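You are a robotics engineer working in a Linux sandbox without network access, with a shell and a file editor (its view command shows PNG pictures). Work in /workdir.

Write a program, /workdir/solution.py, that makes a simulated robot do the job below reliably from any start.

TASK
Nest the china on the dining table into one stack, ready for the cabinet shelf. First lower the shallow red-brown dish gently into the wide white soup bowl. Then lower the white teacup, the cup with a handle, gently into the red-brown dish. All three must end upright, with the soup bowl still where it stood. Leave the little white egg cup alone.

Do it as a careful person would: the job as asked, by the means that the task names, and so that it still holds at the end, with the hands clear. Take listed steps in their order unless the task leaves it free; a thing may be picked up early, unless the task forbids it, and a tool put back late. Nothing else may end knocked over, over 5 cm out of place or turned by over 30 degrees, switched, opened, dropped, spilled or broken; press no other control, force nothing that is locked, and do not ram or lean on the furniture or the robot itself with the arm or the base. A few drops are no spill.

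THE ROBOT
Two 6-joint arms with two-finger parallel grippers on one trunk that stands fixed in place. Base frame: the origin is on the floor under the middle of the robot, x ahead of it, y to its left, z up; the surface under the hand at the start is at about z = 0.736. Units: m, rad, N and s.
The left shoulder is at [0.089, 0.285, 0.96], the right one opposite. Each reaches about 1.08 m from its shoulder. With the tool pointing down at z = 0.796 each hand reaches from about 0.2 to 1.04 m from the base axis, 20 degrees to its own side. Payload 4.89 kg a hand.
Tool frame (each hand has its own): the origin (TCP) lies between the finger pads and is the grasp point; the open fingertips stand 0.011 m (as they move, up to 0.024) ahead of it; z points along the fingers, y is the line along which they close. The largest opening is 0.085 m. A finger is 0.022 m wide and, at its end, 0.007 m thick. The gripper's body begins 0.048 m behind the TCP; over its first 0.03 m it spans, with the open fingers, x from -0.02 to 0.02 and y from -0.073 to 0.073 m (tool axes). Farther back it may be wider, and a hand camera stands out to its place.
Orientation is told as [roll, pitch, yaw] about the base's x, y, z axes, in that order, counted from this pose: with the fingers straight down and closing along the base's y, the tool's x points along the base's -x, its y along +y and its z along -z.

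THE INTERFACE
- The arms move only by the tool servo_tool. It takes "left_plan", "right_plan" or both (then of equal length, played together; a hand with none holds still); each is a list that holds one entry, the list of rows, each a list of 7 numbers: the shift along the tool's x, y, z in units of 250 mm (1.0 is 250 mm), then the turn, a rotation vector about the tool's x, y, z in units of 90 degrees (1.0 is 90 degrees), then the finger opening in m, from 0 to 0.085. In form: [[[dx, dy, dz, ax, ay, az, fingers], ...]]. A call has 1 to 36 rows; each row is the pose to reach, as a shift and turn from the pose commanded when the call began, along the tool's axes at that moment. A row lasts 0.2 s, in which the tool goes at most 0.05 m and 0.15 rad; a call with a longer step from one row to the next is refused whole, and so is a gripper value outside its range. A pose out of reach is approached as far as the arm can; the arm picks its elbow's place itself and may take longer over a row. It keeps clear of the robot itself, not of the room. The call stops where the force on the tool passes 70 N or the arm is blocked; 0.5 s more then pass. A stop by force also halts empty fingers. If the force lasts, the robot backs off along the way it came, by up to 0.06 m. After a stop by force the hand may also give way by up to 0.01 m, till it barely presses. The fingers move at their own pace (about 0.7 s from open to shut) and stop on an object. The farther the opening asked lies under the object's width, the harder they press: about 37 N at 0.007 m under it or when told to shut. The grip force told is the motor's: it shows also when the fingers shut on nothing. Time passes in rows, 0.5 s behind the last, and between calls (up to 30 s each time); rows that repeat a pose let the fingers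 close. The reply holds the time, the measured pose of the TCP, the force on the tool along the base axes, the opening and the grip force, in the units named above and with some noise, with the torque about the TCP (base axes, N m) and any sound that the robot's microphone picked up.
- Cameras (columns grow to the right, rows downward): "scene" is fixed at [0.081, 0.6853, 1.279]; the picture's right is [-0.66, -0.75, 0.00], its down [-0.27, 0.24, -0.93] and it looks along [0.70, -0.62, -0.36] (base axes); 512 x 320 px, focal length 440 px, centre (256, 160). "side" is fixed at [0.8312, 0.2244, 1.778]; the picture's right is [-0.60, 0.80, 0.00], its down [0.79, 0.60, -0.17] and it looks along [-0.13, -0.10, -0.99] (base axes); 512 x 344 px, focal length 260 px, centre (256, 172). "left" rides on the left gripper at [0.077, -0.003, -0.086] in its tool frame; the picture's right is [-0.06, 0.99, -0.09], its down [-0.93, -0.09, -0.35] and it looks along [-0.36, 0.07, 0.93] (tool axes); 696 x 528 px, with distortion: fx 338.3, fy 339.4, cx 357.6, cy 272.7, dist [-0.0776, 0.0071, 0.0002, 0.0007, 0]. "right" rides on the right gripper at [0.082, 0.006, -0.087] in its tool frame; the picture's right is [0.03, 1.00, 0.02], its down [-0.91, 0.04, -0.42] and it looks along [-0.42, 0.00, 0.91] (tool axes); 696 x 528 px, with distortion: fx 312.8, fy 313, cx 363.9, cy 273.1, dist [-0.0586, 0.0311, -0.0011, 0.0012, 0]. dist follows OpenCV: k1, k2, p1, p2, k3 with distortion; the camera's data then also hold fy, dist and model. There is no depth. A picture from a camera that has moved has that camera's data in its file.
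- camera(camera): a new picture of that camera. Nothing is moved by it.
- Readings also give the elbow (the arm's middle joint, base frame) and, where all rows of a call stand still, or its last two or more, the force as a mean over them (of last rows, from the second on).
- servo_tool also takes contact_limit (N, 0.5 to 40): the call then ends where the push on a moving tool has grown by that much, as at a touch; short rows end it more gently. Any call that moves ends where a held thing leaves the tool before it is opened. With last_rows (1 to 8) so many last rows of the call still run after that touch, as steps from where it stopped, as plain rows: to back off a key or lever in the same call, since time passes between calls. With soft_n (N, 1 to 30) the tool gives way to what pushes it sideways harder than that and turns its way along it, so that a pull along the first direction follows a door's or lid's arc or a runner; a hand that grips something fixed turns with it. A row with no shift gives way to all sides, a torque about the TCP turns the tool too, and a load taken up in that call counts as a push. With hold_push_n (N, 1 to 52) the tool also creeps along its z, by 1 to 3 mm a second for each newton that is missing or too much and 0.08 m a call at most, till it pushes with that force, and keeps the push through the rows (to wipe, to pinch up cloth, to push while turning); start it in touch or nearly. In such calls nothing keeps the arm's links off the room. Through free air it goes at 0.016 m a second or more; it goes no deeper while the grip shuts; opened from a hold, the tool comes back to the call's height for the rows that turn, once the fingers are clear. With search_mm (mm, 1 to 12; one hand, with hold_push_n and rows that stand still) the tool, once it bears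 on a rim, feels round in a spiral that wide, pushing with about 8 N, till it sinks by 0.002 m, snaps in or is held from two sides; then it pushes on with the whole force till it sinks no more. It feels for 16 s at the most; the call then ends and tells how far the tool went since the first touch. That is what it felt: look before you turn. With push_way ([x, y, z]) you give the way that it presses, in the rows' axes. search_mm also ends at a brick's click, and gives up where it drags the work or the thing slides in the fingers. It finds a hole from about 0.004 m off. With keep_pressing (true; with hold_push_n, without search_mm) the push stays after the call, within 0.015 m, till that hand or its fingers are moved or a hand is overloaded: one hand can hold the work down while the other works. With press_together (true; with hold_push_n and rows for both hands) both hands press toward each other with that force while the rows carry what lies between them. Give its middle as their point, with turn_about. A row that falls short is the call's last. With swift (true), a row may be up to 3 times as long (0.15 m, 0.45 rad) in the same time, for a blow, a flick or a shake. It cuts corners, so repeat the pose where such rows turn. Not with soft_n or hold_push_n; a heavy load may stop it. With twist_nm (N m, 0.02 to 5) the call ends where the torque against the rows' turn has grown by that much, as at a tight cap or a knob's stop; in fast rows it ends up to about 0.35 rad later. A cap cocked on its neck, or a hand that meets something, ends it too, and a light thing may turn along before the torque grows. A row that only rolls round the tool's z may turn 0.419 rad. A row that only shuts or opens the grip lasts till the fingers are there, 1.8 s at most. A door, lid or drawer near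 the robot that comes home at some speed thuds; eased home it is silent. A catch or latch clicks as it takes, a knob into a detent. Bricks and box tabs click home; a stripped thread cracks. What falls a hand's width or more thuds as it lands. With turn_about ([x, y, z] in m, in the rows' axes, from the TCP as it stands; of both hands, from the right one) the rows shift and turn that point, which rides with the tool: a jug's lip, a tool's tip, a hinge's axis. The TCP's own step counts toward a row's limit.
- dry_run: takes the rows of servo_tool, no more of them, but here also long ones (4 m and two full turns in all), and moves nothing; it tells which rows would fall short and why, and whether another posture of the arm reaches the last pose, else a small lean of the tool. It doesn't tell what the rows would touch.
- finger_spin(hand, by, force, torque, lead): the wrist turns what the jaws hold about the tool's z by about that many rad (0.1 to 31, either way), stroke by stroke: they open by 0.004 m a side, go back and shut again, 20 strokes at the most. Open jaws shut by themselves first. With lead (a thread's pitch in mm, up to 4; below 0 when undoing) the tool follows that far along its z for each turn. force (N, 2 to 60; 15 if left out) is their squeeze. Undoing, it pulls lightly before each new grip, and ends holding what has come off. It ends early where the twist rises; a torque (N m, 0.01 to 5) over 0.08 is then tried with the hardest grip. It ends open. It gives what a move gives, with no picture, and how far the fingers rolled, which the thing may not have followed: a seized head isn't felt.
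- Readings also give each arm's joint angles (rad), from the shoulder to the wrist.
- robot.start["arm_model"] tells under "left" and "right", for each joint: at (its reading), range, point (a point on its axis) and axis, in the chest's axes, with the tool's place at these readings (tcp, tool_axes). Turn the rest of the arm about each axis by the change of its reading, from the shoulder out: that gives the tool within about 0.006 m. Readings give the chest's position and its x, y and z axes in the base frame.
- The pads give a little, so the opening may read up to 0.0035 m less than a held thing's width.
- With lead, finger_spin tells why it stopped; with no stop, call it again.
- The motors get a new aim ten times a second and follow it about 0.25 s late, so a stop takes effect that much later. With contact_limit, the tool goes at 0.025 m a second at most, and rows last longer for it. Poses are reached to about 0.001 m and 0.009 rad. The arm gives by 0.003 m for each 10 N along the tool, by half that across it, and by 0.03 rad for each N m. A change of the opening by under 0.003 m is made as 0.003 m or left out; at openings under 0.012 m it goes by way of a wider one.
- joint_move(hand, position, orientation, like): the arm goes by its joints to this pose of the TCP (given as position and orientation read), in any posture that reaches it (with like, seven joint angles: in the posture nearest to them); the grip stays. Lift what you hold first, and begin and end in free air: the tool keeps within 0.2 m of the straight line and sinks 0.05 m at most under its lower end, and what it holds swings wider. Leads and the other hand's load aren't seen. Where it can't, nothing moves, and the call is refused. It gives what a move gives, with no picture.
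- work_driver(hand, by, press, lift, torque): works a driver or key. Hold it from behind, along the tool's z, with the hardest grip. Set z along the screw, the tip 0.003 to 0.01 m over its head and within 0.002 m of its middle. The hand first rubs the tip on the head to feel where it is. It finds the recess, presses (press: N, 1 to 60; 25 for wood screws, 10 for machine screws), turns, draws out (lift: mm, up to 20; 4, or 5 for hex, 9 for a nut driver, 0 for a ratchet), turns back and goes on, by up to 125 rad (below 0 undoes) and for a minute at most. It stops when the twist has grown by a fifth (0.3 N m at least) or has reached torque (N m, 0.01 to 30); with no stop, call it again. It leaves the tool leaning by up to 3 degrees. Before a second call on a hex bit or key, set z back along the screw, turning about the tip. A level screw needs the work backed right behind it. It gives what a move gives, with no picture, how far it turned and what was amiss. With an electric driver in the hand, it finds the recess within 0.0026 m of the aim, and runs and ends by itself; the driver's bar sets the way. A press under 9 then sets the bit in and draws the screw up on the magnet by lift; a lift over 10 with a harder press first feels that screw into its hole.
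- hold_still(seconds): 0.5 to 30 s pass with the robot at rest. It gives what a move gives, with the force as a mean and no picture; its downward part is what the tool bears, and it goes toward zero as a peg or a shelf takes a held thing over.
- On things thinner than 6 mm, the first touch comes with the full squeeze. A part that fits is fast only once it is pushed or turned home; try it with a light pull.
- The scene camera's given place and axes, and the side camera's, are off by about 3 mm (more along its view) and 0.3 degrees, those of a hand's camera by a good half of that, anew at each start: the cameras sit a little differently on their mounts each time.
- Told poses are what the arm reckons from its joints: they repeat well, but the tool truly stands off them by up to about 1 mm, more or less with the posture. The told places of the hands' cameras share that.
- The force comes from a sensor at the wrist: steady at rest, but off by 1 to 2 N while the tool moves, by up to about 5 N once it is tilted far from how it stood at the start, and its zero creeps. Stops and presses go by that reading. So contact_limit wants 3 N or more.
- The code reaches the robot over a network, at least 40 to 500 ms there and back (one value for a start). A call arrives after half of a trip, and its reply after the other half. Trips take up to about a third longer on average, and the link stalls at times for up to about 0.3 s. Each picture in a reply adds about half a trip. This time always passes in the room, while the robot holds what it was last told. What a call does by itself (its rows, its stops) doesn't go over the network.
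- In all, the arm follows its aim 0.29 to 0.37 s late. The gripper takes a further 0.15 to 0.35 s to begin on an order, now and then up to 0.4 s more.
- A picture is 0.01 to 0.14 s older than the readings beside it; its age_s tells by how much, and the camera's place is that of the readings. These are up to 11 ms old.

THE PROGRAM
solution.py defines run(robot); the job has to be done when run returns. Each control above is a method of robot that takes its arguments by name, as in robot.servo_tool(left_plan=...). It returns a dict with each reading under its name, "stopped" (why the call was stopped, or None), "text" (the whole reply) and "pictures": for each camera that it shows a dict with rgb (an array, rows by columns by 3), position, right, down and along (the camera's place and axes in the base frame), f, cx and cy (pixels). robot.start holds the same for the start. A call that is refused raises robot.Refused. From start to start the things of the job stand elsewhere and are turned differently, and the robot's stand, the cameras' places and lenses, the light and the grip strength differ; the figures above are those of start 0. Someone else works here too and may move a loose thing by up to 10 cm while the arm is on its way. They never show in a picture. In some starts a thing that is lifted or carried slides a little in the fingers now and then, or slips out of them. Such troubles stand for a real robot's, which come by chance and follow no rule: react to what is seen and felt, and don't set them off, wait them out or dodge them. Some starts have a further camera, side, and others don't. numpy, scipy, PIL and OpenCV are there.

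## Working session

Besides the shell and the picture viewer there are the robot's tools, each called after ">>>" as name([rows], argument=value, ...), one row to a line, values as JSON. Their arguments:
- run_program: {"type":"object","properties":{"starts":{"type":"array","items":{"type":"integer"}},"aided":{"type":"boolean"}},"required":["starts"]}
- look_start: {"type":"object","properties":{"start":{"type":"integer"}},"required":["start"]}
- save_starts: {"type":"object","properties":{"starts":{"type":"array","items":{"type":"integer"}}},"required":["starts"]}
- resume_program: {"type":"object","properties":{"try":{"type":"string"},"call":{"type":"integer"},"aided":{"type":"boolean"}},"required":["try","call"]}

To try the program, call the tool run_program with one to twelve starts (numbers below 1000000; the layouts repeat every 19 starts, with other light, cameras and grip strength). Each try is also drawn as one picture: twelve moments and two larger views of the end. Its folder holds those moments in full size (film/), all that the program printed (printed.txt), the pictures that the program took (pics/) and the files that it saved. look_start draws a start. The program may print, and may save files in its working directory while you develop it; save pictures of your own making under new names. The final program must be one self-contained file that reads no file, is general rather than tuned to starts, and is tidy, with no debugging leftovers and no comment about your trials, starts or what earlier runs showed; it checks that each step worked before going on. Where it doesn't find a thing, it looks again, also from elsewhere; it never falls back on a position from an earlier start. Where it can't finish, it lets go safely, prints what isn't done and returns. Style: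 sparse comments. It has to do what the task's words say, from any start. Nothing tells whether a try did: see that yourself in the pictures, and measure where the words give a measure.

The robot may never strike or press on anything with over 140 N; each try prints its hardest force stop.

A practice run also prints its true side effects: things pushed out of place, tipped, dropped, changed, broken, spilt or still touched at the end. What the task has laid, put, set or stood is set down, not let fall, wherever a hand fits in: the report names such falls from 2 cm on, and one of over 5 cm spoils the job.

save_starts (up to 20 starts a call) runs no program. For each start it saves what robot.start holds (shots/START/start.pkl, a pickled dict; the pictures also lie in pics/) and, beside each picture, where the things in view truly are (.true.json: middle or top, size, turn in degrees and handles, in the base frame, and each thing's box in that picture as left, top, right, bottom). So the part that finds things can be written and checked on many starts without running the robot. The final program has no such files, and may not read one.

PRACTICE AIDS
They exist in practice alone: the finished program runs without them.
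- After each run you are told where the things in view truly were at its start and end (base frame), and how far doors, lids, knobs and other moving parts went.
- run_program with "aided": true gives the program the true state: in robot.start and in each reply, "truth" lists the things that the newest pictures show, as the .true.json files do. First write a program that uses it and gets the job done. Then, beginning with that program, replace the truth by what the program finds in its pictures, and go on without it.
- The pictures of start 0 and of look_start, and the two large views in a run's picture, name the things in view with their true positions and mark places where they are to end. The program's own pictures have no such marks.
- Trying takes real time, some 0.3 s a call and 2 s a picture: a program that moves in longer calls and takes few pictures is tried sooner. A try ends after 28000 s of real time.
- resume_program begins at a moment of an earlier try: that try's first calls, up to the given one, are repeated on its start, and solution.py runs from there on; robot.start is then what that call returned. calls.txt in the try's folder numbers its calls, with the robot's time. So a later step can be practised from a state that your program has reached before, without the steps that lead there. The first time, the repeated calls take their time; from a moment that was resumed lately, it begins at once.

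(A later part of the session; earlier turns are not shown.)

```bash
cd /workdir && cat src/a_base.py src/b_vision.py
```

```text
"""Nest the china: the red-brown dish into the soup bowl, then the teacup into the dish.

Each piece is found by fitting its rim, a circle in space, to the edges in several
pictures. Pieces are pinched by the wall, measured again in the hand, and lowered
until they touch.
"""
from collections import namedtuple
from dataclasses import dataclass, replace
from itertools import product
from operator import itemgetter

import cv2
import numpy as np
from scipy.spatial.transform import Rotation

UP = np.array([0.0, 0.0, 1.0])
TOOL_DOWN = np.diag([-1.0, 1.0, -1.0])
SIDES = ("left", "right")
TABLE_ABOUT = 0.74
WORKSPACE = ((0.25, 1.25), (-0.60, 0.75))
REACH = 1.12
WIDE_OPEN = 0.085
TIP_AHEAD = 0.024

# Nominal sizes; rims are measured anew. The flare is the wall's lean at the rim.
Kind = namedtuple("Kind", "name radius height foot wall flare pinch gap")
DISH = Kind("dish", 0.072, 0.033, 0.049, 0.005, np.radians(36), 0.018, 0.022)
BOWL = Kind("soup bowl", 0.082, 0.051, 0.040, 0.005, np.radians(39), None, None)
CUP = Kind("teacup", 0.044, 0.061, 0.024, 0.003, np.radians(5), 0.024, 0.030)
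EGG_CUP = Kind("egg cup", 0.021, 0.045, 0.016, 0.003, 0.0, None, None)
DISH_FLOOR = 0.005
HANDLE_REACH = 0.024


class Trouble(Exception):
    """A step did not work; the scene has to be looked at again."""


def unit(v):
    return v / np.linalg.norm(v, axis=-1, keepdims=True)


def turn(vector):
    return Rotation.from_rotvec(vector).as_matrix()


def turn_vector(matrix):
    return Rotation.from_matrix(matrix).as_rotvec()


def turn_onto(a, b):
    axis = np.cross(a, b)
    size = np.linalg.norm(axis)
    return turn(axis / max(size, 1e-9) * np.arctan2(size, a @ b))


def heading(angle):
    return np.stack([np.cos(angle), np.sin(angle), np.zeros_like(angle)], -1)


def bearing(v):
    return np.arctan2(v[1], v[0])


def apart(a, b):
    return np.linalg.norm((a - b)[..., :2], axis=-1)


def box(xs, ys, zs):
    return np.array([[x, y, z] for x in xs for y in ys for z in zs])


@dataclass
class Piece:
    """A piece of china, placed by the centre and the axis of its rim."""
    kind: Kind
    centre: np.ndarray
    axis: np.ndarray
    radius: float
    handle: np.ndarray = None
    support: float = 0.0

    @property
    def height(self):
        return self.kind.height * self.radius / self.kind.radius

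    @property
    def tilt(self):
        return np.arccos(np.clip(self.axis[2], -1, 1))

    @property
    def frame(self):
        return turn_onto(UP, self.axis)

    @property
    def top(self):
        """The highest point of a tilted rim."""
        return self.centre + (self.radius - self.kind.wall / 2) * unit(UP - self.axis[2] * self.axis)

    def ring(self, radius, depth=0.0, count=24):
        spokes = heading(np.arange(count) * 2 * np.pi / count) @ self.frame.T
        return self.centre - depth * self.axis + radius * spokes

    def outline(self):
        waist = 0.85 * self.radius if self.kind is CUP else (self.radius + self.kind.foot) / 2
        return np.vstack([self.ring(self.radius), self.ring(waist, 0.6 * self.height),
                          self.ring(self.kind.foot, self.height)])

    def moved(self, rotation, shift):
        handle = None if self.handle is None else rotation @ self.handle
        return replace(self, centre=rotation @ self.centre + shift,
                       axis=rotation @ self.axis, handle=handle)


def gripper_parts(opening):
    """Convex parts of the gripper, as corner points in the tool frame."""
    tip = TIP_AHEAD - 0.013 * (opening / WIDE_OPEN) ** 2
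    parts = [box((-0.022, 0.022), (-0.04, 0.04), (-0.048, -0.08))]
    for way in (-1, 1):
        def span(*offsets):
            return [way * (opening / 2 + offset) for offset in offsets]
        parts.append(np.vstack([box((-0.011, 0.011), span(0, 0.007), (tip, tip - 0.038)),
                                box((-0.008, 0.008), span(0.013), (tip - 0.007, tip - 0.038))]))
        parts.append(np.vstack([box((-0.02, 0.02), span(0, 0.014), (tip - 0.037,)),
                                box((-0.015, 0.015), span(0.03), (tip - 0.044,)),
                                box((-0.02, 0.02), (way * 0.008, way * 0.07), (-0.065,))]))
    return parts


def blur(image, sigma):
    return cv2.GaussianBlur(image, (0, 0), sigma)


def gradient(image, sigma):
    smooth = blur(image, sigma)
    return np.dstack([cv2.Sobel(smooth, cv2.CV_32F, 1, 0), cv2.Sobel(smooth, cv2.CV_32F, 0, 1)]) / 8


def sample(image, pixels):
    flat = pixels.reshape(-1, pixels.shape[-2], 2).astype(np.float32)
    values = cv2.remap(image, flat, None, cv2.INTER_LINEAR)
    return values.reshape(pixels.shape[:-1] + image.shape[2:])


class View:
    """One picture, with its camera model and maps of its edges."""

    def __init__(self, picture):
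        self.position = np.array(picture["position"], float)
        self.axes = np.column_stack([picture["right"], picture["down"], picture["along"]])
        self.focal = np.array([picture["f"], picture.get("fy", picture["f"])])
        self.middle = np.array([picture["cx"], picture["cy"]])
        self.lens = picture.get("dist", np.zeros(5))
        self.rgb = np.asarray(picture["rgb"], np.float32)[..., :3]
        self.grey = self.rgb.mean(2)
        level = np.log(self.rgb + 20)
        self.redness = level[..., 0] - level[..., 1]
        self.redness -= np.median(self.redness[self.grey >= np.percentile(self.grey, 70)])
        self.clear = np.zeros(self.grey.shape, np.float32)
        self.clear[3:-3, 3:-3] = 1
        self.maps = {}

    def project(self, points):
        local = (points - self.position) @ self.axes
        flat = local[..., :2] / np.maximum(local[..., 2:], 1e-3)
        x, y = flat[..., 0], flat[..., 1]
        k1, k2, p1, p2, k3 = self.lens
        r2 = np.minimum(x * x + y * y, 2.6)
        gain = 1 + r2 * (k1 + r2 * (k2 + r2 * k3))
        bent = np.stack([x * gain + 2 * p1 * x * y + p2 * (r2 + 2 * x * x),
                         y * gain + 2 * p2 * x * y + p1 * (r2 + 2 * y * y)], -1)
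        bent = np.where((x * x + y * y < 25)[..., None], bent, 5 * unit(flat + 1e-9))
        return bent * self.focal + self.middle

    def pixel_size(self, point):
        return np.linalg.norm(point - self.position) / self.focal[0]

    def blur_for(self, width, point):
        return max(sigma for sigma in (0, 1, 2, 4) if sigma <= width / self.pixel_size(point))

    def shows(self, points):
        return sample(self.clear, self.project(points)).mean()

    def hide(self, points, margin=5):
        hull = cv2.convexHull(self.project(points).astype(np.int32))
        cv2.fillConvexPoly(self.clear, hull, 0)
        cv2.polylines(self.clear, [hull], True, 0, 2 * margin)
        self.maps = {}

    def edges(self, cue, sigma=0):
        """Edge directions weighted 0..1; the cue "any" has no sign and doubles their angle."""
        key = cue, sigma
        if key in self.maps:
            return self.maps[key]
        if sigma:
            field = blur(self.edges(cue), sigma) * np.hypot(1, sigma / 1.2)
        elif cue == "red":
            field = self.weighted(-gradient(self.redness, 1.0), 0.03)
        elif cue == "bright":
            level = np.log(self.grey + 20)
            field = self.weighted(gradient(level, 1.0) - gradient(level, 3.0), 0.001)
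        else:
            x, y = np.moveaxis(self.edges("bright"), 2, 0)
            field = np.dstack([x * x - y * y, 2 * x * y]) / (np.hypot(x, y)[..., None] + 1e-6)
        self.maps[key] = field.astype(np.float32)
        return self.maps[key]

    def weighted(self, slope, least):
        size = np.linalg.norm(slope, axis=2)
        noise = np.percentile(size[self.grey >= np.percentile(self.grey, 50)], 50)
        peak = cv2.dilate(size, np.ones((5, 5), np.uint8))
        return slope * (self.clear / np.hypot(peak, max(3.5 * noise, least)))[..., None]

    def match(self, cue, pixels, normals, sigma=0):
        x, y = normals[..., 0], normals[..., 1]
        field = sample(self.edges(cue, sigma), pixels)
        if cue == "any":
            x, y = x * x - y * y, 2 * x * y
        return field[..., 0] * x + field[..., 1] * y


def mask(views, pieces):
    for view in views:
        for piece in pieces:
            view.hide(piece.outline(), margin=2)


def rim_edges(kind):
    """The rim's visible edges: (cue, offset from the outer radius, weight)."""
    if kind is DISH:
        return [("red", 0.0, 1.0)]
    if kind is BOWL:
        return [("any", 0.0, 1.0)]
    return [("any", 0.0, 0.5), ("bright", -kind.wall, 0.5)]


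def rim_match(view, kind, centres, frames, radii, sigma=0, count=72):
    """For a batch of rims: how well each point meets an edge, and whether it is visible."""
    spokes = heading(np.arange(count) * 2 * np.pi / count) @ frames.transpose(0, 2, 1)
    sight = (view.position - centres)[:, None]
    from_above = np.sum(sight * frames[:, None, :, 2], 2) > 0
    in_front = from_above | (np.sum(sight * spokes, 2) > radii[:, None])
    total = 0
    for cue, offset, weight in rim_edges(kind):
        pixels = view.project(centres[:, None] + (radii[:, None, None] + offset) * spokes)
        along = unit(np.roll(pixels, -1, 1) - np.roll(pixels, 1, 1) + 1e-9)
        outward = along[..., ::-1] * [-1, 1] * np.sign(np.linalg.det(view.axes))
        total = total + np.where(from_above, weight, offset == 0) * view.match(cue, pixels, outward, sigma)
    return total * in_front, sample(view.clear, pixels) * in_front


def rim_support(views, piece):
    """Mean edge match over the visible part of the rim."""
    matched, visible = np.sum([rim_match(view, piece.kind, piece.centre[None], piece.frame[None],
                                         np.array([piece.radius]), sigma=0.8) for view in views], 0)
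    return matched.mean() / max(visible.mean(), 0.4 * len(views) - 0.15)


def mouth_redness(views, piece):
    mouth = np.vstack([piece.ring(share * piece.radius) for share in (0.3, 0.7)])
    values = [sample(view.redness, view.project(mouth)) for view in views if view.shows(mouth) > 0.9]
    return np.median(values) if values else 0.0


def fit_rim(views, guess, slide, rise=0.0, tilt=0.0, size=0.0, pivot=None):
    """The best rim near a guess; the other arguments tell how uncertain the guess is."""
    spread = np.array([slide, slide, rise, tilt, tilt, size])
    random = np.random.default_rng(0)
    frame = guess.frame
    pivot = guess.centre if pivot is None else pivot

    def rims(steps):
        change = steps * spread
        tilts = turn(change[:, 3:5] @ frame[:, :2].T)
        return (pivot + tilts @ (guess.centre - pivot) + change[:, :3], tilts @ frame,
                guess.radius + change[:, 5])

    best, scatter = np.zeros(6), np.eye(6)
    for stage in range(12):
        steps = best + random.standard_normal((400 if stage < 4 else 150, 6)) @ scatter.T
        steps[0] = best
        width = max(slide, rise, tilt * guess.radius) * 0.4 * 0.65 ** stage
        score = -0.004 * np.sum(steps ** 2, 1)
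        for view in views:
            score += rim_match(view, guess.kind, *rims(steps), view.blur_for(width, guess.centre))[0].mean(1)
        elite = steps[np.argsort(-score)[:len(steps) // 10]]
        best = elite[:max(1, len(elite) // 4)].mean(0) if stage > 5 else elite[0]
        offsets = elite - best
        scatter = np.linalg.cholesky(offsets.T @ offsets / len(elite) + 1e-6 * np.eye(6))
    centres, frames, radii = rims(best[None])
    piece = replace(guess, centre=centres[0], axis=frames[0][:, 2], radius=radii[0])
    piece.support = rim_support(views, piece)
    return piece


def around(point, distance):
    return [(value - distance, value + distance) for value in point[:2]]


def search(views, kind, heights, region=WORKSPACE, count=4):
    """Likely places of a level rim of this kind, best first."""
    cell = 0.002
    reach = int(kind.radius * 1.1 / cell) + 4
    xs, ys = (np.arange(low - reach * cell, high + reach * cell, cell) for low, high in region)
    ky, kx = np.mgrid[-reach:reach + 1, -reach:reach + 1] * cell
    cue = "red" if kind is DISH else "any"
    order = 1 if kind is DISH else 2
    radius = kind.radius - (kind.wall / 2 if kind in (CUP, EGG_CUP) else 0)
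    ring = np.exp(-0.5 * ((np.hypot(kx, ky) - radius) / 0.002) ** 2)
    ring = (ring / ring.sum()).astype(np.float32)
    kernel = ring * np.exp(1j * order * np.arctan2(ky, kx))
    scores = []
    for z in heights:
        grid = np.stack([*np.meshgrid(xs, ys), np.full((len(ys), len(xs)), z)], -1)
        field, seen = 0, 0
        for view in views:
            pixels = view.project(grid)
            edge = sample(view.edges(cue, 1), pixels) @ [1, 1j]
            normal = np.exp(1j * np.angle(edge) / order)
            by_y, by_x = np.gradient(pixels @ [1, 1j])
            on_plane = (normal.conj() * by_x).real + 1j * (normal.conj() * by_y).real
            field = field + np.abs(edge) * np.exp(1j * order * np.angle(on_plane))
            seen = seen + sample(view.clear, pixels)
        total = sum(cv2.filter2D(part(field).astype(np.float32), -1, part(kernel).astype(np.float32))
                    for part in (np.real, np.imag))
        scores.append(total / np.sqrt(cv2.filter2D(seen, -1, ring) + 1))
    level = np.argmax(scores, 0)
    score = np.pad(np.max(scores, 0)[reach:-reach, reach:-reach], reach, constant_values=-1)
    found = []
    for _ in range(count):
        row, column = np.unravel_index(score.argmax(), score.shape)
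        centre = np.array([xs[column], ys[row], heights[level[row, column]]])
        found.append(Piece(kind, centre, UP, kind.radius, support=score[row, column]))
        cv2.circle(score, (int(column), int(row)), int(0.02 / cell), -1, -1)
    return found


def search_tipped(views, kind, spot, count=3):
    """Likely poses of a piece that lies tilted on the table near a spot on it, best first."""
    xs, ys = np.meshgrid(*(np.arange(low, high, 0.006) for low, high in around(spot, 0.22)))
    places = np.column_stack([xs.ravel(), ys.ravel(), np.full(xs.size, spot[2])])
    places = places[apart(places, spot) < 0.22]
    views = [view for view in views if view.shows(places) > 0.2]
    found = []
    for tilt in np.radians((20, 40, 60, 80)):
        for azimuth in np.radians(range(0, 360, 15)):
            piece = Piece(kind, np.zeros(3), np.sin(tilt) * heading(azimuth) + np.cos(tilt) * UP, kind.radius)
            rims = places - piece.outline()[:, 2].min() * UP, piece.frame[None], np.array([kind.radius])
            score = -apart(places, spot)
            for view in views:
                score += rim_match(view, kind, *rims, view.blur_for(0.004, spot), 24)[0].mean(1)
            found.append(replace(piece, centre=rims[0][np.argmax(score)], support=np.max(score)))
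    return sorted(found, key=lambda piece: -piece.support)[:count]


def find_handle(views, cup):
    """The direction in which a handle-shaped loop meets most edges outside the cup's body."""
    angles = np.radians(np.arange(0, 360, 4.0))
    spokes = heading(angles) @ cup.frame.T
    arc = np.linspace(-1.75, 1.75, 25)
    out = cup.radius + 0.003 + (HANDLE_REACH - 0.007) * np.maximum(np.cos(arc), 0) ** 0.6
    depth = 0.026 + 0.016 * np.sin(arc)
    loops = cup.centre + out[:, None] * spokes[:, None] - depth[:, None] * cup.axis
    score = np.zeros(len(angles))
    for view in views:
        body = np.ones(view.grey.shape, np.float32)
        hull = cv2.convexHull(view.project(cup.outline()).astype(np.int32))
        cv2.fillConvexPoly(body, hull, 0)
        cv2.polylines(body, [hull], True, 0, 7)
        pixels = view.project(loops)
        across = unit(np.gradient(pixels, axis=1) + 1e-9)[..., ::-1] * [-1, 1]
        for way in (-1, 1):
            border = pixels + way * across * 0.0035 / view.pixel_size(cup.centre)
            score += (view.match("any", border, across, 1.5) * sample(body, border)).mean(1)
    return spokes[np.argmax(score + 0.5 * (np.roll(score, 1) + np.roll(score, -1)))]
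```

```bash
cd /workdir && cat src/c_arm.py; sed -n 1,330p src/d_job.py
```

```text
def between(start, end, step, angle_step=0.1):
    """Evenly spaced poses from one pose (position, rotation) to another."""
    twist = turn_vector(end[1] @ start[1].T)
    count = int(max(1, np.ceil(np.linalg.norm(end[0] - start[0]) / step),
                    np.ceil(np.linalg.norm(twist) / angle_step)))
    return [(start[0] + share * (end[0] - start[0]), turn(share * twist) @ start[1])
            for share in np.arange(1, count + 1) / count]


def shifted(pose, shift):
    return pose[0] + shift, pose[1]


def backed(pose, distance):
    return shifted(pose, -distance * pose[1][:, 2])


def clearance(points, radii, piece):
    """The least distance between a set of balls and a piece."""
    local = (points - piece.centre) @ piece.frame
    profile = np.column_stack([np.hypot(local[:, 0], local[:, 1]), local[:, 2]])
    if piece.kind in (DISH, BOWL):
        rim = np.array([piece.radius - piece.kind.wall / 2, 0.0])
        wall = np.array([piece.kind.foot, -piece.height]) - rim
        share = np.clip((profile - rim) @ wall / (wall @ wall), 0, 1)
        distance = np.linalg.norm(profile - rim - share[:, None] * wall, axis=1) - piece.kind.wall / 2
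    else:
        radius = max(piece.radius, piece.kind.radius) + (HANDLE_REACH if piece.kind is CUP else 0.003)
        beyond = np.column_stack([profile[:, 0] - radius,
                                  np.maximum(profile[:, 1], -piece.height - profile[:, 1])])
        distance = np.linalg.norm(np.maximum(beyond, 0), axis=1)
    return np.min(distance - radii)


class Arm:
    """Kinematics, motion and camera of one arm."""

    def __init__(self, robot, side):
        self.robot, self.side, self.reading = robot, side, robot.start
        self.grip = WIDE_OPEN
        model = robot.start["arm_model"][side]
        chest, origin = np.array(robot.start["chest axes"]), np.array(robot.start["chest position"])
        self.live = np.linalg.norm(model["axis"], axis=1) > 0.5
        self.home = np.array(model["at"])[self.live]
        self.limits = np.array(model["range"])[self.live]
        self.axes = unit(np.array(model["axis"])[self.live] @ chest)
        self.points = np.array(model["point"])[self.live] @ chest + origin
        self.home_pose = (np.array(model["tcp"]) @ chest + origin,
                          Rotation.from_matrix((np.array(model["tool_axes"]) @ chest).T).as_matrix())
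        self.base = self.points[0]
        camera = View(robot.start["pictures"][side])
        position, rotation = self.pose
        self.camera_place = (camera.position - position) @ rotation
        self.camera_axes = rotation.T @ camera.axes

    @property
    def pose(self):
        angles = self.reading[self.side + "_orientation"]
        return (np.array(self.reading[self.side + "_position"]),
                Rotation.from_euler("xyz", angles).as_matrix() @ TOOL_DOWN)

    @property
    def joints(self):
        return np.array(self.reading[self.side + "_joint angles"])[self.live]

    @property
    def opening(self):
        return self.reading[self.side + "_opening"]

    def forward(self, joints):
        rotation, shift, axes, points = np.eye(3), np.zeros(3), [], []
        turns = turn(self.axes * (joints - self.home)[:, None])
        for axis, point, step in zip(self.axes, self.points, turns):
            axes.append(rotation @ axis)
            points.append(rotation @ point + shift)
            shift = shift + rotation @ (point - step @ point)
            rotation = rotation @ step
        pose = rotation @ self.home_pose[0] + shift, rotation @ self.home_pose[1]
        return pose, np.array(axes), np.array(points)

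    def solve(self, pose):
        """Joint angles for a pose, well clear of limits and singular postures, or None."""
        position, rotation = pose
        if np.linalg.norm(position - self.base) > REACH:
            return None
        joints = self.home.copy()
        joints[0] += self.axes[0, 2] * (bearing(position - self.base)
                                        - bearing(self.home_pose[0] - self.base))
        for _ in range(25):
            (at, turned), axes, points = self.forward(joints)
            error = np.r_[position - at, 0.25 * (rotation[:, 2] - turned[:, 2])]
            if np.linalg.norm(error) < 5e-4:
                break
            slope = np.hstack([np.cross(axes, at - points), 0.25 * np.cross(axes, turned[:, 2])])[:5]
            step = np.linalg.solve(slope @ slope.T + 1e-4 * np.eye(5), slope @ error)
            joints[:5] += step * min(1, 0.5 / np.abs(step).max())
            joints[2] = max(joints[2], 0.1)
        else:
            return None
        joints[5] = (joints[5] + turn_vector(rotation @ turned.T) @ axes[5] + np.pi) % (2 * np.pi) - np.pi
        inside = np.all((joints > self.limits[:, 0] + 0.1) & (joints < self.limits[:, 1] - 0.1))
        return joints if inside and abs(joints[4] - np.pi / 2) < 1.2 and joints[3] > 0.2 else None

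    def solve_path(self, poses):
        """Joint angles along a path that the arm can follow without a jump, or None."""
        path = []
        for pose in poses:
            joints = self.solve(pose)
            if joints is None or (path and np.abs(joints - path[-1]).max() > 1.5):
                return None
            path.append(joints)
        return path

    @staticmethod
    def strain(joints):
        return (6 * max(0, 0.7 - joints[2]) ** 2 + 2 * max(0, abs(joints[4] - np.pi / 2) - 0.6) ** 2
                + 2 * max(0, 0.9 - joints[3]) ** 2 + 2 * max(0, abs(joints[5]) - 2.6) ** 2)

    def body(self, joints, opening):
        """Balls (centres, radii) that cover the hand, its camera and the forearm."""
        (position, rotation), _, points = self.forward(joints)
        dots = np.vstack([((2 * part[:, None] + part) / 3).reshape(-1, 3)
                          for part in gripper_parts(opening)])
        balls = np.array([[0, 0, -0.1], [0, 0, -0.15], [0, 0, -0.2], [0, 0, -0.24],
                          self.camera_place - 0.012 * self.camera_axes[:, 2]])
        links = [points[4], *(points[3] + share * (points[2] - points[3]) for share in (0, 0.2, 0.4))]
        centres = np.vstack([np.vstack([dots, balls]) @ rotation.T + position, links])
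        return centres, np.r_[np.zeros(len(dots)), 0.045, 0.045, 0.05, 0.06, 0.035, [0.06] * 4]

    def lowest(self, joints, opening):
        centres, radii = self.body(joints, opening)
        return np.min(centres[:, 2] - radii)

    def room(self, joints, opening, pieces):
        centres, radii = self.body(joints, opening)
        return min((clearance(centres, radii, piece) for piece in pieces), default=np.inf)

    def follow(self, poses, **options):
        """Run through poses, a row each. Returns the reason of a stop, if there was one."""
        for first in range(0, len(poses), 24):
            position, rotation = self.pose
            part = poses[first:first + 24]
            rows = [[*((p - position) @ rotation / 0.25).tolist(),
                     *(turn_vector(rotation.T @ r) / (np.pi / 2)).tolist(), float(self.grip)]
                    for p, r in part]
            try:
                self.reading = self.robot.servo_tool(**{self.side + "_plan": [rows]}, **options)
            except self.robot.Refused as refusal:
                raise Trouble(f"the {self.side} arm's move was refused: {refusal}")
            if self.reading["stopped"]:
                return self.reading["stopped"]
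            position, rotation = self.pose
            if (np.linalg.norm(position - part[-1][0]) > 0.009
                    or np.linalg.norm(turn_vector(rotation.T @ part[-1][1])) > 0.05):
                raise Trouble(f"the {self.side} arm fell short of its aim")
        return None

    def run_through(self, poses):
        stop = self.follow(poses + poses[-1:])
        if stop:
            raise Trouble(f"the {self.side} arm was stopped: {stop}")

    def go(self, *poses, step=0.025):
        path = [self.pose]
        for pose in poses:
            path += between(path[-1], pose, step)
        self.run_through(path[1:])

    def feel(self, pose, step, force):
        """Go slowly in a straight line. True if something was touched on the way."""
        return bool(self.follow(between(self.pose, pose, step), contact_limit=force))

        self.grip = opening
        self.follow([self.pose] * 5)

    def travel(self, pose, floor):
        """Swing to a pose by the joints, arching so that the hand stays above the floor level."""
        goal, start = self.solve(pose), self.joints
        if goal is None:
            raise Trouble(f"the {self.side} arm cannot reach its aim")
        floor = min(floor, self.lowest(start, self.grip), self.lowest(goal, self.grip)) - 0.005
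        shares = np.linspace(0, 1, 121)[:, None]
        for arch in np.arange(0, 0.7, 0.1):
            path = start + shares * (goal - start) - arch * np.sin(np.pi * shares) * [0, 1, 0, 0, 0, 0]
            if min(self.lowest(joints, self.grip) for joints in path[::6]) >= floor:
                break
        poses, last = [], self.pose
        for nearer, ahead in zip(path[1:], [*path[2:], goal]):
            position, rotation = self.forward(ahead)[0]
            if (np.linalg.norm(position - last[0]) > 0.038
                    or np.linalg.norm(turn_vector(rotation.T @ last[1])) > 0.12):
                poses += between(last, self.forward(nearer)[0], 0.042, 0.13)
                last = poses[-1]
        self.run_through(poses + between(last, pose, 0.042, 0.13))

    def viewpoint(self, target, azimuth, slant, distance, floor):
        """The handiest pose that shows the target in the picture's part above the fingers."""
        ray = np.sin(slant) * heading(azimuth) - np.cos(slant) * UP
        in_tool = self.camera_axes @ unit(np.array([0.0, -0.3, 1.0]))
        upright = turn_onto(TOOL_DOWN @ in_tool, ray) @ TOOL_DOWN
        options = []
        for roll in np.radians(np.arange(0, 360, 20)):
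            rotation = turn(roll * ray) @ upright
            pose = target - distance * ray - rotation @ self.camera_place, rotation
            joints = self.solve(pose)
            if joints is not None and self.lowest(joints, self.grip) > floor:
                options.append((self.strain(joints) + 0.2 * np.linalg.norm(joints - self.joints), pose))
        return min(options, key=itemgetter(0))[1] if options else None

    def look(self):
        view = View(self.robot.camera(camera=self.side)["pictures"][self.side])
        position, rotation = self.pose
        for part in gripper_parts(self.opening):
            view.hide(part @ rotation.T + position)
        return view


Grasp = namedtuple("Grasp", "arm azimuth lean flip")
UNDER = {DISH: BOWL, CUP: DISH}
LEAST_SUPPORT = {DISH: 0.4, BOWL: 0.3, CUP: 0.3, EGG_CUP: 0.2}
DISH_SEAT = 0.021
STANDOFF = 0.045
EMPTY_GRIP = 0.001
ATTEMPTS = 10


def grasp_pose(piece, grasp):
    """The tool pose that pinches the wall; a lean swings the tool within the wall's plane."""
    kind, lean = piece.kind, grasp.lean
    out = piece.frame @ heading(grasp.azimuth)
    tangent = np.cross(piece.axis, out)
    across = grasp.flip * (np.cos(kind.flare) * out - np.sin(kind.flare) * piece.axis)
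    down = -np.sin(kind.flare) * out - np.cos(kind.flare) * piece.axis
    ahead = np.cos(lean) * down + np.sin(lean) * tangent
    centring = np.sin(lean) * (kind.pinch - 0.011 * abs(np.tan(lean))) / 2
    position = (piece.centre + (piece.radius - kind.wall / 2) * out - centring * tangent
                + (kind.pinch - TIP_AHEAD) * ahead)
    return position, np.column_stack([np.cross(across, ahead), across, ahead])


def possible_grasps(arm, piece):
    distance = apart(piece.centre, arm.base)
    if distance > REACH:
        return []
    leans = [0, 20, -20] if piece.kind is DISH else [0, *range(15, 56, 10), *range(-55, -14, 10)]
    azimuths = range(0, 360, 15 if distance < REACH - 0.06 else 5)
    return [Grasp(arm, azimuth, lean, flip) for azimuth in np.radians(azimuths)
            for lean in np.radians(leans) for flip in (1, -1)]


def poor_sight(arm, pose, piece):
    """A cost for poses from which the hand's camera sees the rim too nearly edge-on."""
    return 3 * max(0, 0.45 - unit(pose[0] + pose[1] @ arm.camera_place - piece.centre) @ piece.axis)


def in_hand(piece, pose):
    return piece.moved(pose[1].T, -pose[1].T @ pose[0])


def in_room(held, pose):
    return held.moved(pose[1], pose[0])


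def holding_pose(held, rotation, centre):
    return centre - rotation @ held.centre, rotation


def levelled(held, rotation, yaw=0.0):
    return turn(yaw * UP) @ turn_onto(rotation @ held.axis, UP) @ rotation


class Job:
    def __init__(self, robot):
        self.robot = robot
        self.arms = [Arm(robot, side) for side in SIDES]
        self.fixed_cameras = [name for name in robot.start["pictures"] if name not in SIDES]
        self.active = None
        self.table = TABLE_ABOUT
        self.pieces = {}
        self.held = None
        self.last_seen = {}
        self.taken_from = {}
        self.failed_grasps = []
        self.surveys = 0

    @property
    def safe_level(self):
        return self.table + 0.11

    def others(self, *kinds):
        return [piece for kind, piece in self.pieces.items() if kind not in kinds]

    def rise(self, arm):
        missing = self.safe_level - arm.lowest(arm.joints, arm.opening)
        if missing > 0.005:
            arm.go(shifted(arm.pose, missing * UP), step=0.015)

    def park(self, arm):
        self.rise(arm)
        outward = np.sign(arm.base[1])
        place = np.array([arm.base[0] + 0.38, arm.base[1] + 0.1 * outward, self.table + 0.33])
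        arm.travel((place, TOOL_DOWN), self.safe_level)

    def use(self, arm):
        """One arm works at a time; the other waits at its own side."""
        if arm is not self.active:
            for other in self.arms:
                if other is not arm and self.active in (None, other):
                    self.park(other)
            self.active = arm
        self.rise(arm)

    def fixed_views(self):
        return [View(self.robot.camera(camera=name)["pictures"][name]) for name in self.fixed_cameras]

    def view_from(self, arm, target, choices):
        """Look at the target from the first of (azimuth, slant, distance) that the arm reaches."""
        for azimuth, slant, distance in choices:
            pose = arm.viewpoint(target, bearing(target - arm.base) + azimuth, slant, distance,
                                 self.safe_level)
            if pose is not None:
                self.use(arm)
                arm.travel(pose, self.safe_level)
                return [arm.look()]
        return []

    def overview(self):
        """Pictures of the whole table, each time from somewhere else."""
        swing = (0.0, 0.4, -0.4)[self.surveys % 3]
        self.surveys += 1
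        views = []
        for arm in sorted(self.arms[::-1], key=lambda arm: arm is not self.active):
            arm.grip = WIDE_OPEN
            for x, y, slant in ((0.5, 0.1, 0.3), (0.92, 0.22, 0.55)):
                target = np.array([x, y * np.sign(arm.base[1]), self.table])
                views += self.view_from(arm, target, [(swing, slant, 0.5), (0.0, slant, 0.5)])
        return views + self.fixed_views()

    def support(self, kind):
        return self.pieces[kind].support if kind in self.pieces else 0.8 * LEAST_SUPPORT[kind]

    def note(self, views, guesses, tilt=0.0):
        """Keep the best fitting of some guesses, if it fits well enough."""
        for guess in guesses:
            piece = fit_rim(views, guess, 0.004, 0.003, tilt, 0.02 * guess.radius)
            if piece.support > self.support(piece.kind) and (piece.kind is not CUP or mouth_redness(views, piece) < 0.2):
                self.pieces[piece.kind] = piece

    def note_if_tipped(self, views, kind):
        """Where a piece does not show clearly as standing, look for it lying near its last place."""
        if kind in self.last_seen and self.support(kind) < 1.1 * LEAST_SUPPORT[kind]:
            spot = np.r_[self.last_seen[kind][:2], self.table]
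            near = self.close_views(spot + 0.1 * UP)
            mask(near, self.others(kind))
            self.note(views + near, search_tipped(views + near, kind, spot), 0.12)

    def survey(self):
        for _ in range(2):
            self.last_seen.update({kind: piece.centre for kind, piece in self.pieces.items()})
            self.pieces = {}
            attempt(self.find_pieces, self.overview())
            if len(self.pieces) == len(LEAST_SUPPORT):
                break

    def find_pieces(self, views):
        """Find the pieces roughly, on the table or in the stack."""
        heights = self.table + DISH.height + np.arange(-0.018, 0.04, 0.007)
        self.note(views, search(views, DISH, heights, count=2), 0.1)
        self.note_if_tipped(views, DISH)
        dish = self.piece(DISH)
        heights = [dish.centre[2] - dish.height + DISH_FLOOR + CUP.height]
        self.note(views, search(views, CUP, heights, around(dish.centre, 0.025), count=1), 0.05)
        mask(views, self.others())
        self.note(views, search(views, BOWL, self.table + BOWL.height + np.arange(-0.018, 0.02, 0.006), count=2))
        self.table = self.piece(BOWL).centre[2] - BOWL.height
        for kind in (CUP, EGG_CUP):
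            if kind not in self.pieces:
                found = search(views, kind, self.table + kind.height + np.array([-0.005, 0, 0.005]), count=12)
                self.note(views, [piece for piece in found if all(
                    apart(piece.centre, other.centre) > 0.8 * (piece.radius + other.radius)
                    for other in self.others())][:2])
                if kind is CUP:
                    self.note_if_tipped(views, CUP)

    def piece(self, kind):
        if kind not in self.pieces:
            raise Trouble(f"the {kind.name} was not found")
        return self.pieces[kind]

    def nearest_arm(self, point):
        return min(self.arms, key=lambda arm: apart(point, arm.base) - 0.05 * (arm is self.active))

    def close_views(self, point):
        arm = self.nearest_arm(point)
        views = []
        for choices in ([(0.9, 0.6, 0.27), (0.6, 0.7, 0.3), (0.4, 0.8, 0.36)],
                        [(-0.9, 0.6, 0.27), (-0.6, 0.7, 0.3), (-0.4, 0.8, 0.36)],
                        [(0.0, slant, distance) for slant in (0.0, 0.2, 0.4, 0.6) for distance in (0.24, 0.3)]):
            views += self.view_from(arm, point, choices)
        if len(views) < 2:
            raise Trouble("a piece stands out of reach")
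        return views

    def measure(self, kind, views, guess, tilt=0.0):
        piece = fit_rim(views, guess, 0.006, 0.004, tilt, 0.001)
        piece = fit_rim(views, replace(piece, radius=guess.radius), 0.003, 0.003, tilt / 2, 0.002)
        if piece.support < LEAST_SUPPORT[kind]:
            raise Trouble(f"the {kind.name} is not where it was expected")
        self.pieces[kind] = piece
        return piece

    def inspect(self, kind):
        """Measure a piece from close by."""
        guess = self.piece(kind)
        views = self.close_views(guess.centre)
        piece = self.measure(kind, views, guess, 0.1 if guess.tilt > 0 else 0.0)
        if kind is CUP:
            piece.handle = find_handle(views, piece)

    def inspect_stack(self):
        """Measure the soup bowl and what lies in it, from the top down."""
        centre = self.piece(BOWL).centre
        views = self.close_views(centre)
        for kind in (CUP, DISH, BOWL):
            if kind in self.pieces and apart(self.pieces[kind].centre, centre) < 0.06:
                mask(views, [self.measure(kind, views, self.pieces[kind], 0.0 if kind is BOWL else 0.15)])
        self.table = self.pieces[BOWL].centre[2] - self.pieces[BOWL].height

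    def track(self, view, kind):
        """Update a piece's place from one new picture."""
        known = self.pieces[kind]
        piece = fit_rim([view], known, 0.004, size=0.001)
        if piece.support < LEAST_SUPPORT[kind]:
            raise Trouble(f"the {kind.name} has moved")
        self.pieces[kind] = replace(piece, radius=known.radius)
        return self.pieces[kind]

    def seat(self, piece):
        """Where the piece's rim centre belongs in the stack."""
        if piece.kind is DISH:
            bowl = self.pieces[BOWL]
            return bowl.centre + (DISH_SEAT + piece.height - bowl.height) * UP
        dish = self.pieces[DISH]
        return dish.centre - (dish.height - DISH_FLOOR) * dish.axis + piece.height * UP

    def nested(self, kind):
        if kind not in self.pieces or UNDER[kind] not in self.pieces:
            return False
        piece = self.pieces[kind]
        seat = self.seat(piece)
        return (apart(piece.centre, seat) < 0.02 and abs(piece.centre[2] - seat[2]) < 0.01
                and piece.tilt < np.radians(25 if kind is DISH else 10))

    def carry_level(self, piece):
        """The height of the rim's centre at which the piece clears all others."""
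        tallest = max(other.outline()[:, 2].max() for other in self.others(piece.kind))
        return tallest + 0.018 + piece.centre[2] - piece.outline()[:, 2].min()

    def plan_carry(self, arm, held, start, seat):
        """The cheapest turn about the vertical with which the held piece reaches a seat."""
        hover, options = np.r_[seat[:2], self.carry_level(replace(held, axis=UP))], []
        bystanders = self.others(held.kind, BOWL) if held.kind is DISH else self.others(CUP)
        for yaw in np.radians(np.arange(-120, 121, 15)):
            rotation = levelled(held, start[1], yaw)
            joints = arm.solve(holding_pose(held, rotation, seat))
            if joints is not None:
                room = arm.room(joints, 0.02, bystanders)
                if room > 0.003:
                    options.append((arm.strain(joints) + 0.15 * abs(yaw) + 30 * max(0, 0.025 - room), rotation))
        for cost, rotation in sorted(options, key=itemgetter(0)):
            path = [holding_pose(held, turned, centre) for centre, turned in
                    between((in_room(held, start).centre, start[1]), (hover, rotation), 0.02, 0.08)]
            if arm.solve_path([start] + path[::3] + [path[-1], holding_pose(held, rotation, seat)]):
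                return cost, path
        return np.inf, None

    def grasp_cost(self, piece, grasp):
        arm, pose = grasp.arm, grasp_pose(piece, grasp)
        out = piece.frame @ heading(grasp.azimuth)
        if piece.handle is not None and out @ piece.handle > 0.5:
            return np.inf
        joints = arm.solve(pose)
        if joints is None or arm.lowest(joints, piece.kind.gap) < self.table + 0.004:
            return np.inf
        room = arm.room(joints, piece.kind.gap, self.others(piece.kind))
        if room < 0.003:
            return np.inf
        return (arm.strain(joints) + grasp.lean ** 2 + 40 * max(0, 0.03 - room) + poor_sight(arm, pose, piece)
                + 0.05 * np.linalg.norm(joints - arm.joints) + 0.1 * (arm is not self.active)
                + (0 if piece.handle is None else max(0, out @ piece.handle))
                + sum(0.5 for kind, failed in self.failed_grasps if kind is piece.kind
                      and failed.arm is arm and np.cos(failed.azimuth - grasp.azimuth) > 0.9))

    def approach_poses(self, piece, grasp):
        pose = grasp_pose(piece, grasp)
        near = backed(pose, STANDOFF)
        return shifted(near, max(0.03, self.safe_level + 0.03 - near[0][2]) * UP), near, pose

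    def lifted(self, piece, pose):
        return shifted(pose, max(0.02, self.carry_level(piece) - piece.centre[2]) * UP)

    def plan_grasp(self, piece):
        grasps = [grasp for arm in self.arms for grasp in possible_grasps(arm, piece)]
        best, least = None, np.inf
        for cost, grasp in sorted(((self.grasp_cost(piece, grasp), grasp) for grasp in grasps),
                                  key=itemgetter(0))[:60]:
            if cost >= least:
                break
            arm, poses = grasp.arm, self.approach_poses(piece, grasp)
            lifted = self.lifted(piece, poses[-1])
            path = arm.solve_path([*poses, lifted])
            if path and all(arm.room(joints, piece.kind.gap, self.others(piece.kind)) > 0.003
                            for joints in path):
                cost += self.plan_carry(arm, in_hand(piece, poses[-1]), lifted, self.seat(piece))[0]
                if cost < least:
                    best, least = grasp, cost
        return best

    def pick(self, kind):
        piece = self.pieces[kind]
        grasp = self.plan_grasp(piece)
        if grasp is None:
            if kind is CUP and piece.tilt > np.radians(35):
                self.stand_up(piece)
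            raise Trouble(f"there was no clear way to take the {kind.name}")
        arm = grasp.arm
        self.use(arm)
        arm.grip = kind.gap
        arm.travel(self.approach_poses(piece, grasp)[0], self.safe_level)
        piece = self.track(arm.look(), kind)
        self.failed_grasps.append((kind, grasp))
        arm.go(self.approach_poses(piece, grasp)[1], step=0.015)
        piece = self.track(arm.look(), kind)
        _, near, pose = self.approach_poses(piece, grasp)
        arm.go(near)
        try:
            if arm.feel(pose, 0.004, 4):
                raise Trouble(f"the fingers met something on the way to the {kind.name}")
            piece = self.track(arm.look(), kind)
            if np.linalg.norm(grasp_pose(piece, grasp)[0] - arm.pose[0]) > 0.006:
                raise Trouble(f"the {kind.name}'s wall is not between the fingers")
            arm.set_grip(0.0)
            if not EMPTY_GRIP < arm.opening < 0.016:
                raise Trouble(f"the fingers did not close on the {kind.name}'s wall")
        except Trouble:
            arm.set_grip(kind.gap)
            arm.go(near, step=0.01)
```

```bash
cd /workdir && sed -n '331,$p' src/d_job.py; cat dev/debug.py dev/lg.sh
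```

```text
            raise
        self.taken_from.setdefault(kind, piece.centre)
        self.held = in_hand(piece, grasp_pose(piece, grasp))
        arm.go(self.lifted(piece, arm.pose), step=0.01)

    def check_hold(self):
        """Measure how the piece now sits in the fingers. Returns the view past it."""
        arm, kind = self.active, self.held.kind
        view = arm.look()
        if arm.opening < EMPTY_GRIP:
            raise Trouble(f"the {kind.name} slipped out of the fingers")
        for slide, tilt in ((0.003, 0.08), (0.006, 0.25)):
            piece = fit_rim([view], in_room(self.held, arm.pose), slide, slide, tilt, 0.0005, arm.pose[0])
            if piece.support > 1.2 * LEAST_SUPPORT[kind]:
                self.held = in_hand(replace(piece, radius=self.held.radius), arm.pose)
                break
        view.hide(in_room(self.held, arm.pose).outline())
        return view

    def carry(self, seat):
        """Bring the held piece over a seat, with a check of the hold before it crosses any rim there."""
        arm = self.active
        for distance in (0.15, 0.0):
            self.check_hold()
            piece = in_room(self.held, arm.pose)
            sag = self.carry_level(piece) - piece.centre[2]
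            if sag > 0.005:
                arm.go(shifted(arm.pose, sag * UP), step=0.01)
            path = self.plan_carry(arm, self.held, arm.pose, seat)[1]
            if path is None:
                raise Trouble(f"the arm cannot carry the {self.held.kind.name} to its place")
            arm.run_through([pose for pose in path if apart(in_room(self.held, pose).centre, seat) >= distance])

    def sight_seat(self):
        """Check on the lower piece, with a step aside if the hand hides too much of it."""
        arm, under = self.active, self.pieces[UNDER[self.held.kind]]
        view, rim = self.check_hold(), under.ring(under.radius, count=72)
        steps = [np.zeros(3)] + [distance * heading(angle) for distance in (0.03, 0.06, 0.09)
                                 for angle in np.radians(np.arange(0, 360, 30))]
        step = max((step for step in steps if arm.solve(shifted(arm.pose, step)) is not None),
                   key=lambda step: min(view.shows(rim - step), 0.33) - np.linalg.norm(step), default=steps[0])
        if step.any():
            arm.go(shifted(arm.pose, step), step=0.015)
            view = self.check_hold()
        self.track(view, under.kind)

    def aim(self):
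        """The tool pose at which the held piece, made level, should touch its seat."""
        rotation, seat = levelled(self.held, self.active.pose[1]), self.seat(self.held)
        if self.held.kind is DISH:
            # Off centre and higher, which leaves room for the outer finger.
            seat = seat + 0.007 * heading(bearing(rotation @ self.held.centre)) + 0.009 * UP
        return holding_pose(self.held, rotation, seat)

    def descend(self, aim, height):
        """Line up over the aim and come down to a height above it, unless something is touched."""
        arm = self.active
        arm.go((np.r_[aim[0][:2], max(arm.pose[0][2], aim[0][2] + height)], aim[1]), step=0.012)
        if arm.feel(shifted(aim, height * UP), 0.004, 5):
            raise Trouble(f"the {self.held.kind.name} met something on its way down")

    def touch_down(self, aim):
        arm, name = self.active, self.held.kind.name
        touched = arm.feel(shifted(aim, -0.01 * UP), 0.0008, 3)
        if arm.opening < EMPTY_GRIP:
            raise Trouble(f"the {name} slipped out of the fingers")
        if not touched:
            raise Trouble(f"the {name} did not come to rest")
        self.pieces[self.held.kind] = in_room(self.held, arm.pose)
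        self.let_go()

    def place(self):
        under = UNDER[self.held.kind]
        self.carry(self.seat(self.held))
        self.sight_seat()
        self.descend(self.aim(), 0.025)
        view, lower = self.check_hold(), self.pieces[under]
        if view.shows(lower.ring(lower.radius, count=72)) > 0.25:
            self.track(view, under)
        self.descend(self.aim(), 0.012)
        self.touch_down(self.aim())
        self.failed_grasps.pop()

    def put_back(self):
        """Stand the held piece on the table again where it was taken from."""
        seat = np.r_[self.taken_from[self.held.kind][:2], self.table + self.held.height]
        self.carry(seat)
        self.check_hold()
        aim = holding_pose(self.held, levelled(self.held, self.active.pose[1]), seat)
        self.descend(aim, 0.012)
        self.touch_down(aim)

    def let_go(self):
        arm, held = self.active, self.held
        if held.kind is DISH:
            inward = np.sign(held.centre[1]) * arm.pose[1][:, 1]
            arm.go(shifted(arm.pose, 0.0015 * inward))
            arm.set_grip(max(0.0125, arm.opening + 0.004))
        else:
            arm.set_grip(0.024)
        self.held = None
        arm.go(backed(arm.pose, held.kind.pinch + 0.012), step=0.002 if held.kind is DISH else 0.005)
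        self.rise(arm)

    def plan_stroke(self, piece, spots):
        """An arm, and the poses with which its shut fingertips reach the spots."""
        bystanders = self.others(DISH, BOWL) if piece.kind is DISH else self.others(CUP)
        options = []
        for arm in self.arms:
            side = np.cross(heading(bearing(spots[0] - arm.base)), UP)
            for lean, yaw in product((0.0, 0.25, 0.5, 0.7, 0.9), np.radians(range(0, 360, 30))):
                rotation = turn(lean * side) @ turn(yaw * UP) @ TOOL_DOWN
                poses = [(spot - TIP_AHEAD * rotation[:, 2], rotation) for spot in spots]
                path = arm.solve_path(poses)
                if path and all(arm.room(joints, 0.0, bystanders) > 0.01 for joints in path):
                    cost = (arm.strain(path[1]) + 2 * lean + poor_sight(arm, poses[0], piece)
                            + 0.1 * np.linalg.norm(path[0] - arm.joints))
                    options.append((cost, arm, poses))
        if not options:
            raise Trouble(f"there is no clear way to the {piece.kind.name}'s rim")
        return min(options, key=itemgetter(0))[1:]

    def stroke(self, piece, start, end):
        """Push lightly on a piece with the shut fingertips, along a short line."""
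        arm, (above, first, last) = self.plan_stroke(piece, [start + 0.052 * UP, start, end])
        self.use(arm)
        arm.grip = 0.0
        arm.travel(above, self.safe_level)
        shift = self.track(arm.look(), piece.kind).centre - piece.centre
        arm.go(shifted(first, shift), step=0.01)
        arm.feel(shifted(last, shift), max(0.001, np.linalg.norm(end - start) / 24), 6)
        self.rise(arm)

    def stand_up(self, cup):
        """Rock a lying cup back onto its foot by the top of its rim."""
        mouth, spot = heading(bearing(cup.axis)), cup.top - 0.012 * UP
        self.stroke(cup, spot + 0.04 * mouth, spot - 0.04 * mouth)

    def level_dish(self):
        """Press the high side of the dish's rim down until it sits level in the bowl."""
        for presses in range(5):
            dish = self.pieces[DISH]
            if dish.tilt < np.radians(3 + presses):
                break
            self.stroke(dish, dish.top + 0.008 * UP, np.r_[dish.top[:2], dish.centre[2]])
            self.pieces[DISH] = replace(dish, axis=UP)
            self.confirm(DISH)

    def confirm(self, *kinds):
        self.inspect_stack()
        for kind in kinds:
            if not self.nested(kind):
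                raise Trouble(f"the {kind.name} does not stand in the {UNDER[kind].name}")

    def work(self):
        """Do whatever part of the job is still to be done."""
        self.survey()
        self.inspect_stack()
        if not self.nested(DISH):
            self.inspect(DISH)
            self.pick(DISH)
            self.place()
            self.confirm(DISH)
        if not self.nested(CUP):
            self.level_dish()
            self.inspect(CUP)
            self.pick(CUP)
            self.place()
            self.confirm(DISH, CUP)

    def set_down_here(self):
        arm = self.active
        drop = in_room(self.held, arm.pose).outline()[:, 2].min() - self.table + 0.01
        arm.feel(shifted(arm.pose, -drop * UP), 0.002, 3)
        self.let_go()

    def recover(self):
        """Set down whatever is still held, and lift the hand clear."""
        for set_down in (self.put_back, self.set_down_here):
            if self.held is not None and self.active.opening >= EMPTY_GRIP:
                attempt(set_down)
        self.held = None
        attempt(self.rise, self.active)


def attempt(step, *arguments):
    try:
        step(*arguments)
    except Trouble as trouble:
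        print(f"Trouble: {trouble}.")
        return False
    return True


def run(robot):
    job = Job(robot)
    for _ in range(ATTEMPTS):
        if attempt(job.work):
            print("Done: the dish stands in the soup bowl and the teacup in the dish.")
            break
        job.recover()
    else:
        for kind in (CUP,) if job.nested(DISH) else (DISH, CUP):
            print(f"Not done: the {kind.name} is not known to stand in the {UNDER[kind].name}.")
    attempt(job.park, job.active)


# ---------------- development logging ----------------
import pickle as _pk, json as _js
_S = {'truth': {}, 'pics': [], 'last': None, 'n': 0}
np.set_printoptions(precision=1, suppress=True)
def _tru(kind):
    t = _S['truth'].get({'dish': 'tapas dish', 'soup bowl': 'soup bowl', 'teacup': 'teacup', 'egg cup': 'egg cup'}[kind.name])
    if not t: return None
    c = np.array(t['centre'], float); c[2] += t['size'][2] / 2 - 0.001
    if kind is CUP: c -= 0.012 * heading(np.radians(t['yaw']))
    return c, t
class _Rob:
    def __init__(s, r):
        s.r = r; s.start = dict(r.start); s.Refused = r.Refused
        if not all(c in s.start.get('pictures', {}) for c in ('left', 'right', 'scene')):
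            s.start.update(r.hold_still(seconds=0.5)); s.start['pictures'] = {}
            for c in ('left', 'right', 'scene'):
                x = r.camera(camera=c); s.note(x); s.start['pictures'][c] = x['pictures'][c]
        s.note(s.start)
    def note(s, x):
        for t in x.get('truth', []):
            if 'centre' in t:
                o = _S['truth'].get(t['name'])
                _S['truth'][t['name']] = t
        if 'time_s' in x: _S['last'] = x
    def __getattr__(s, k):
        def f(**kw):
            x = getattr(s.r, k)(**kw); _S['n'] += 1; s.note(x)
            if x.get('stopped'): print('   stop', _S['n'], x['stopped'][:110])
            for l in x['text'].split('\n'):
                if any(w in l for w in ('sound', 'heard', 'short')): print('   text', _S['n'], l[:200])
            if k == 'camera':
                L = _S['last']; c = kw['camera']
                _S['pics'].append(dict(n=_S['n'], cam=c, truth=dict(_S['truth']), pos=L.get(c + '_position'), ori=L.get(c + '_orientation'), op=L.get(c + '_opening'), phase=list(_S.get('stack', []))))
            return x
        return f
_fit = fit_rim
def fit_rim(views, guess, *a, **k):
    p = _fit(views, guess, *a, **k); t = _tru(p.kind)
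    e = f"err {(p.centre - t[0]) * 1000} ttilt {t[1]['tilt']}" if t else f'at {p.centre * 1000}'
    print(f"   fit#{_S['n']} {p.kind.name[:4]} v{len(views)} {e} tilt {np.degrees(p.tilt):.1f} r {p.radius * 1000:.1f} s {p.support:.2f} d {(p.centre - guess.centre) * 1000}")
    return p
_fh = find_handle
def find_handle(views, cup):
    h = _fh(views, cup); t = _tru(CUP)
    print(f"   handle {np.degrees(bearing(h)):.0f} true {t[1]['yaw'] if t else None}")
    return h
def _state():
    return ' '.join(f"{k[:4]} {t['centre']} t{t['tilt']}" for k, t in _S['truth'].items() if k in ('tapas dish', 'soup bowl', 'teacup'))
def _wrap(name):
    f = getattr(Job, name)
    def g(self, *a, **k):
        _S.setdefault('stack', []).append(name)
        a_ = self.active
        print(f"{name} #{_S['n']} t={_S['last']['time_s']} {a_.side[0] + ' op ' + str(a_.opening) if a_ else ''} | {_state()}")
        if name == 'let_go' and UNDER[self.held.kind] in self.pieces: print('   contact', (a_.pose[0] - self.aim()[0]) * 1000)
        try:
            r = f(self, *a, **k)
        finally:
            _S['stack'].pop()
        if name == 'plan_grasp' and r: print('   grasp', r.arm.side, np.degrees([r.azimuth, r.lean]), r.flip)
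        return r
    setattr(Job, name, g)
for _n in ('survey', 'inspect', 'plan_grasp', 'place', 'let_go', 'stroke', 'inspect_stack', 'recover', 'check_hold', 'sight_seat', 'put_back', 'set_down_here'):
    if hasattr(Job, _n): _wrap(_n)
_sg = Arm.set_grip
def _set_grip(self, o):
    _sg(self, o); print(f"   grip#{_S['n']} {o:.4f} -> {self.opening} f {self.reading[self.side + '_grip_force']} | {_state()}")
Arm.set_grip = _set_grip
_ji = Job.__init__
def _init(self, robot):
    _ji(self, robot)
    if robot.start['time_s'] > 5 and _tru(CUP): self.last_seen[CUP] = _tru(CUP)[0] + [0.03, -0.07, 0]
Job.__init__ = _init
_run = run
import builtins as _b
_log = open('dbg.txt', 'w')
def print(*a):
    _b.print(*a, file=_log, flush=True)
    if not str(a[0]).startswith(' ') and '#' not in str(a[0]): _b.print(*a)
def run(robot):
    try:
        _run(_Rob(robot))
    finally:
        _pk.dump(_S['pics'], open('log.pkl', 'wb'))
        print('END', _S['last']['time_s'], _state())
#!/bin/bash
# lg.sh run pattern before after
sed 's/| tapa/|/; s/, /,/g; s/  */ /g; s/ttilt/tt/' /workdir/runs/$1/dbg.txt | grep -m ${5:-1} -B $3 -A $4 -- "$2" | cut -c1-150
```

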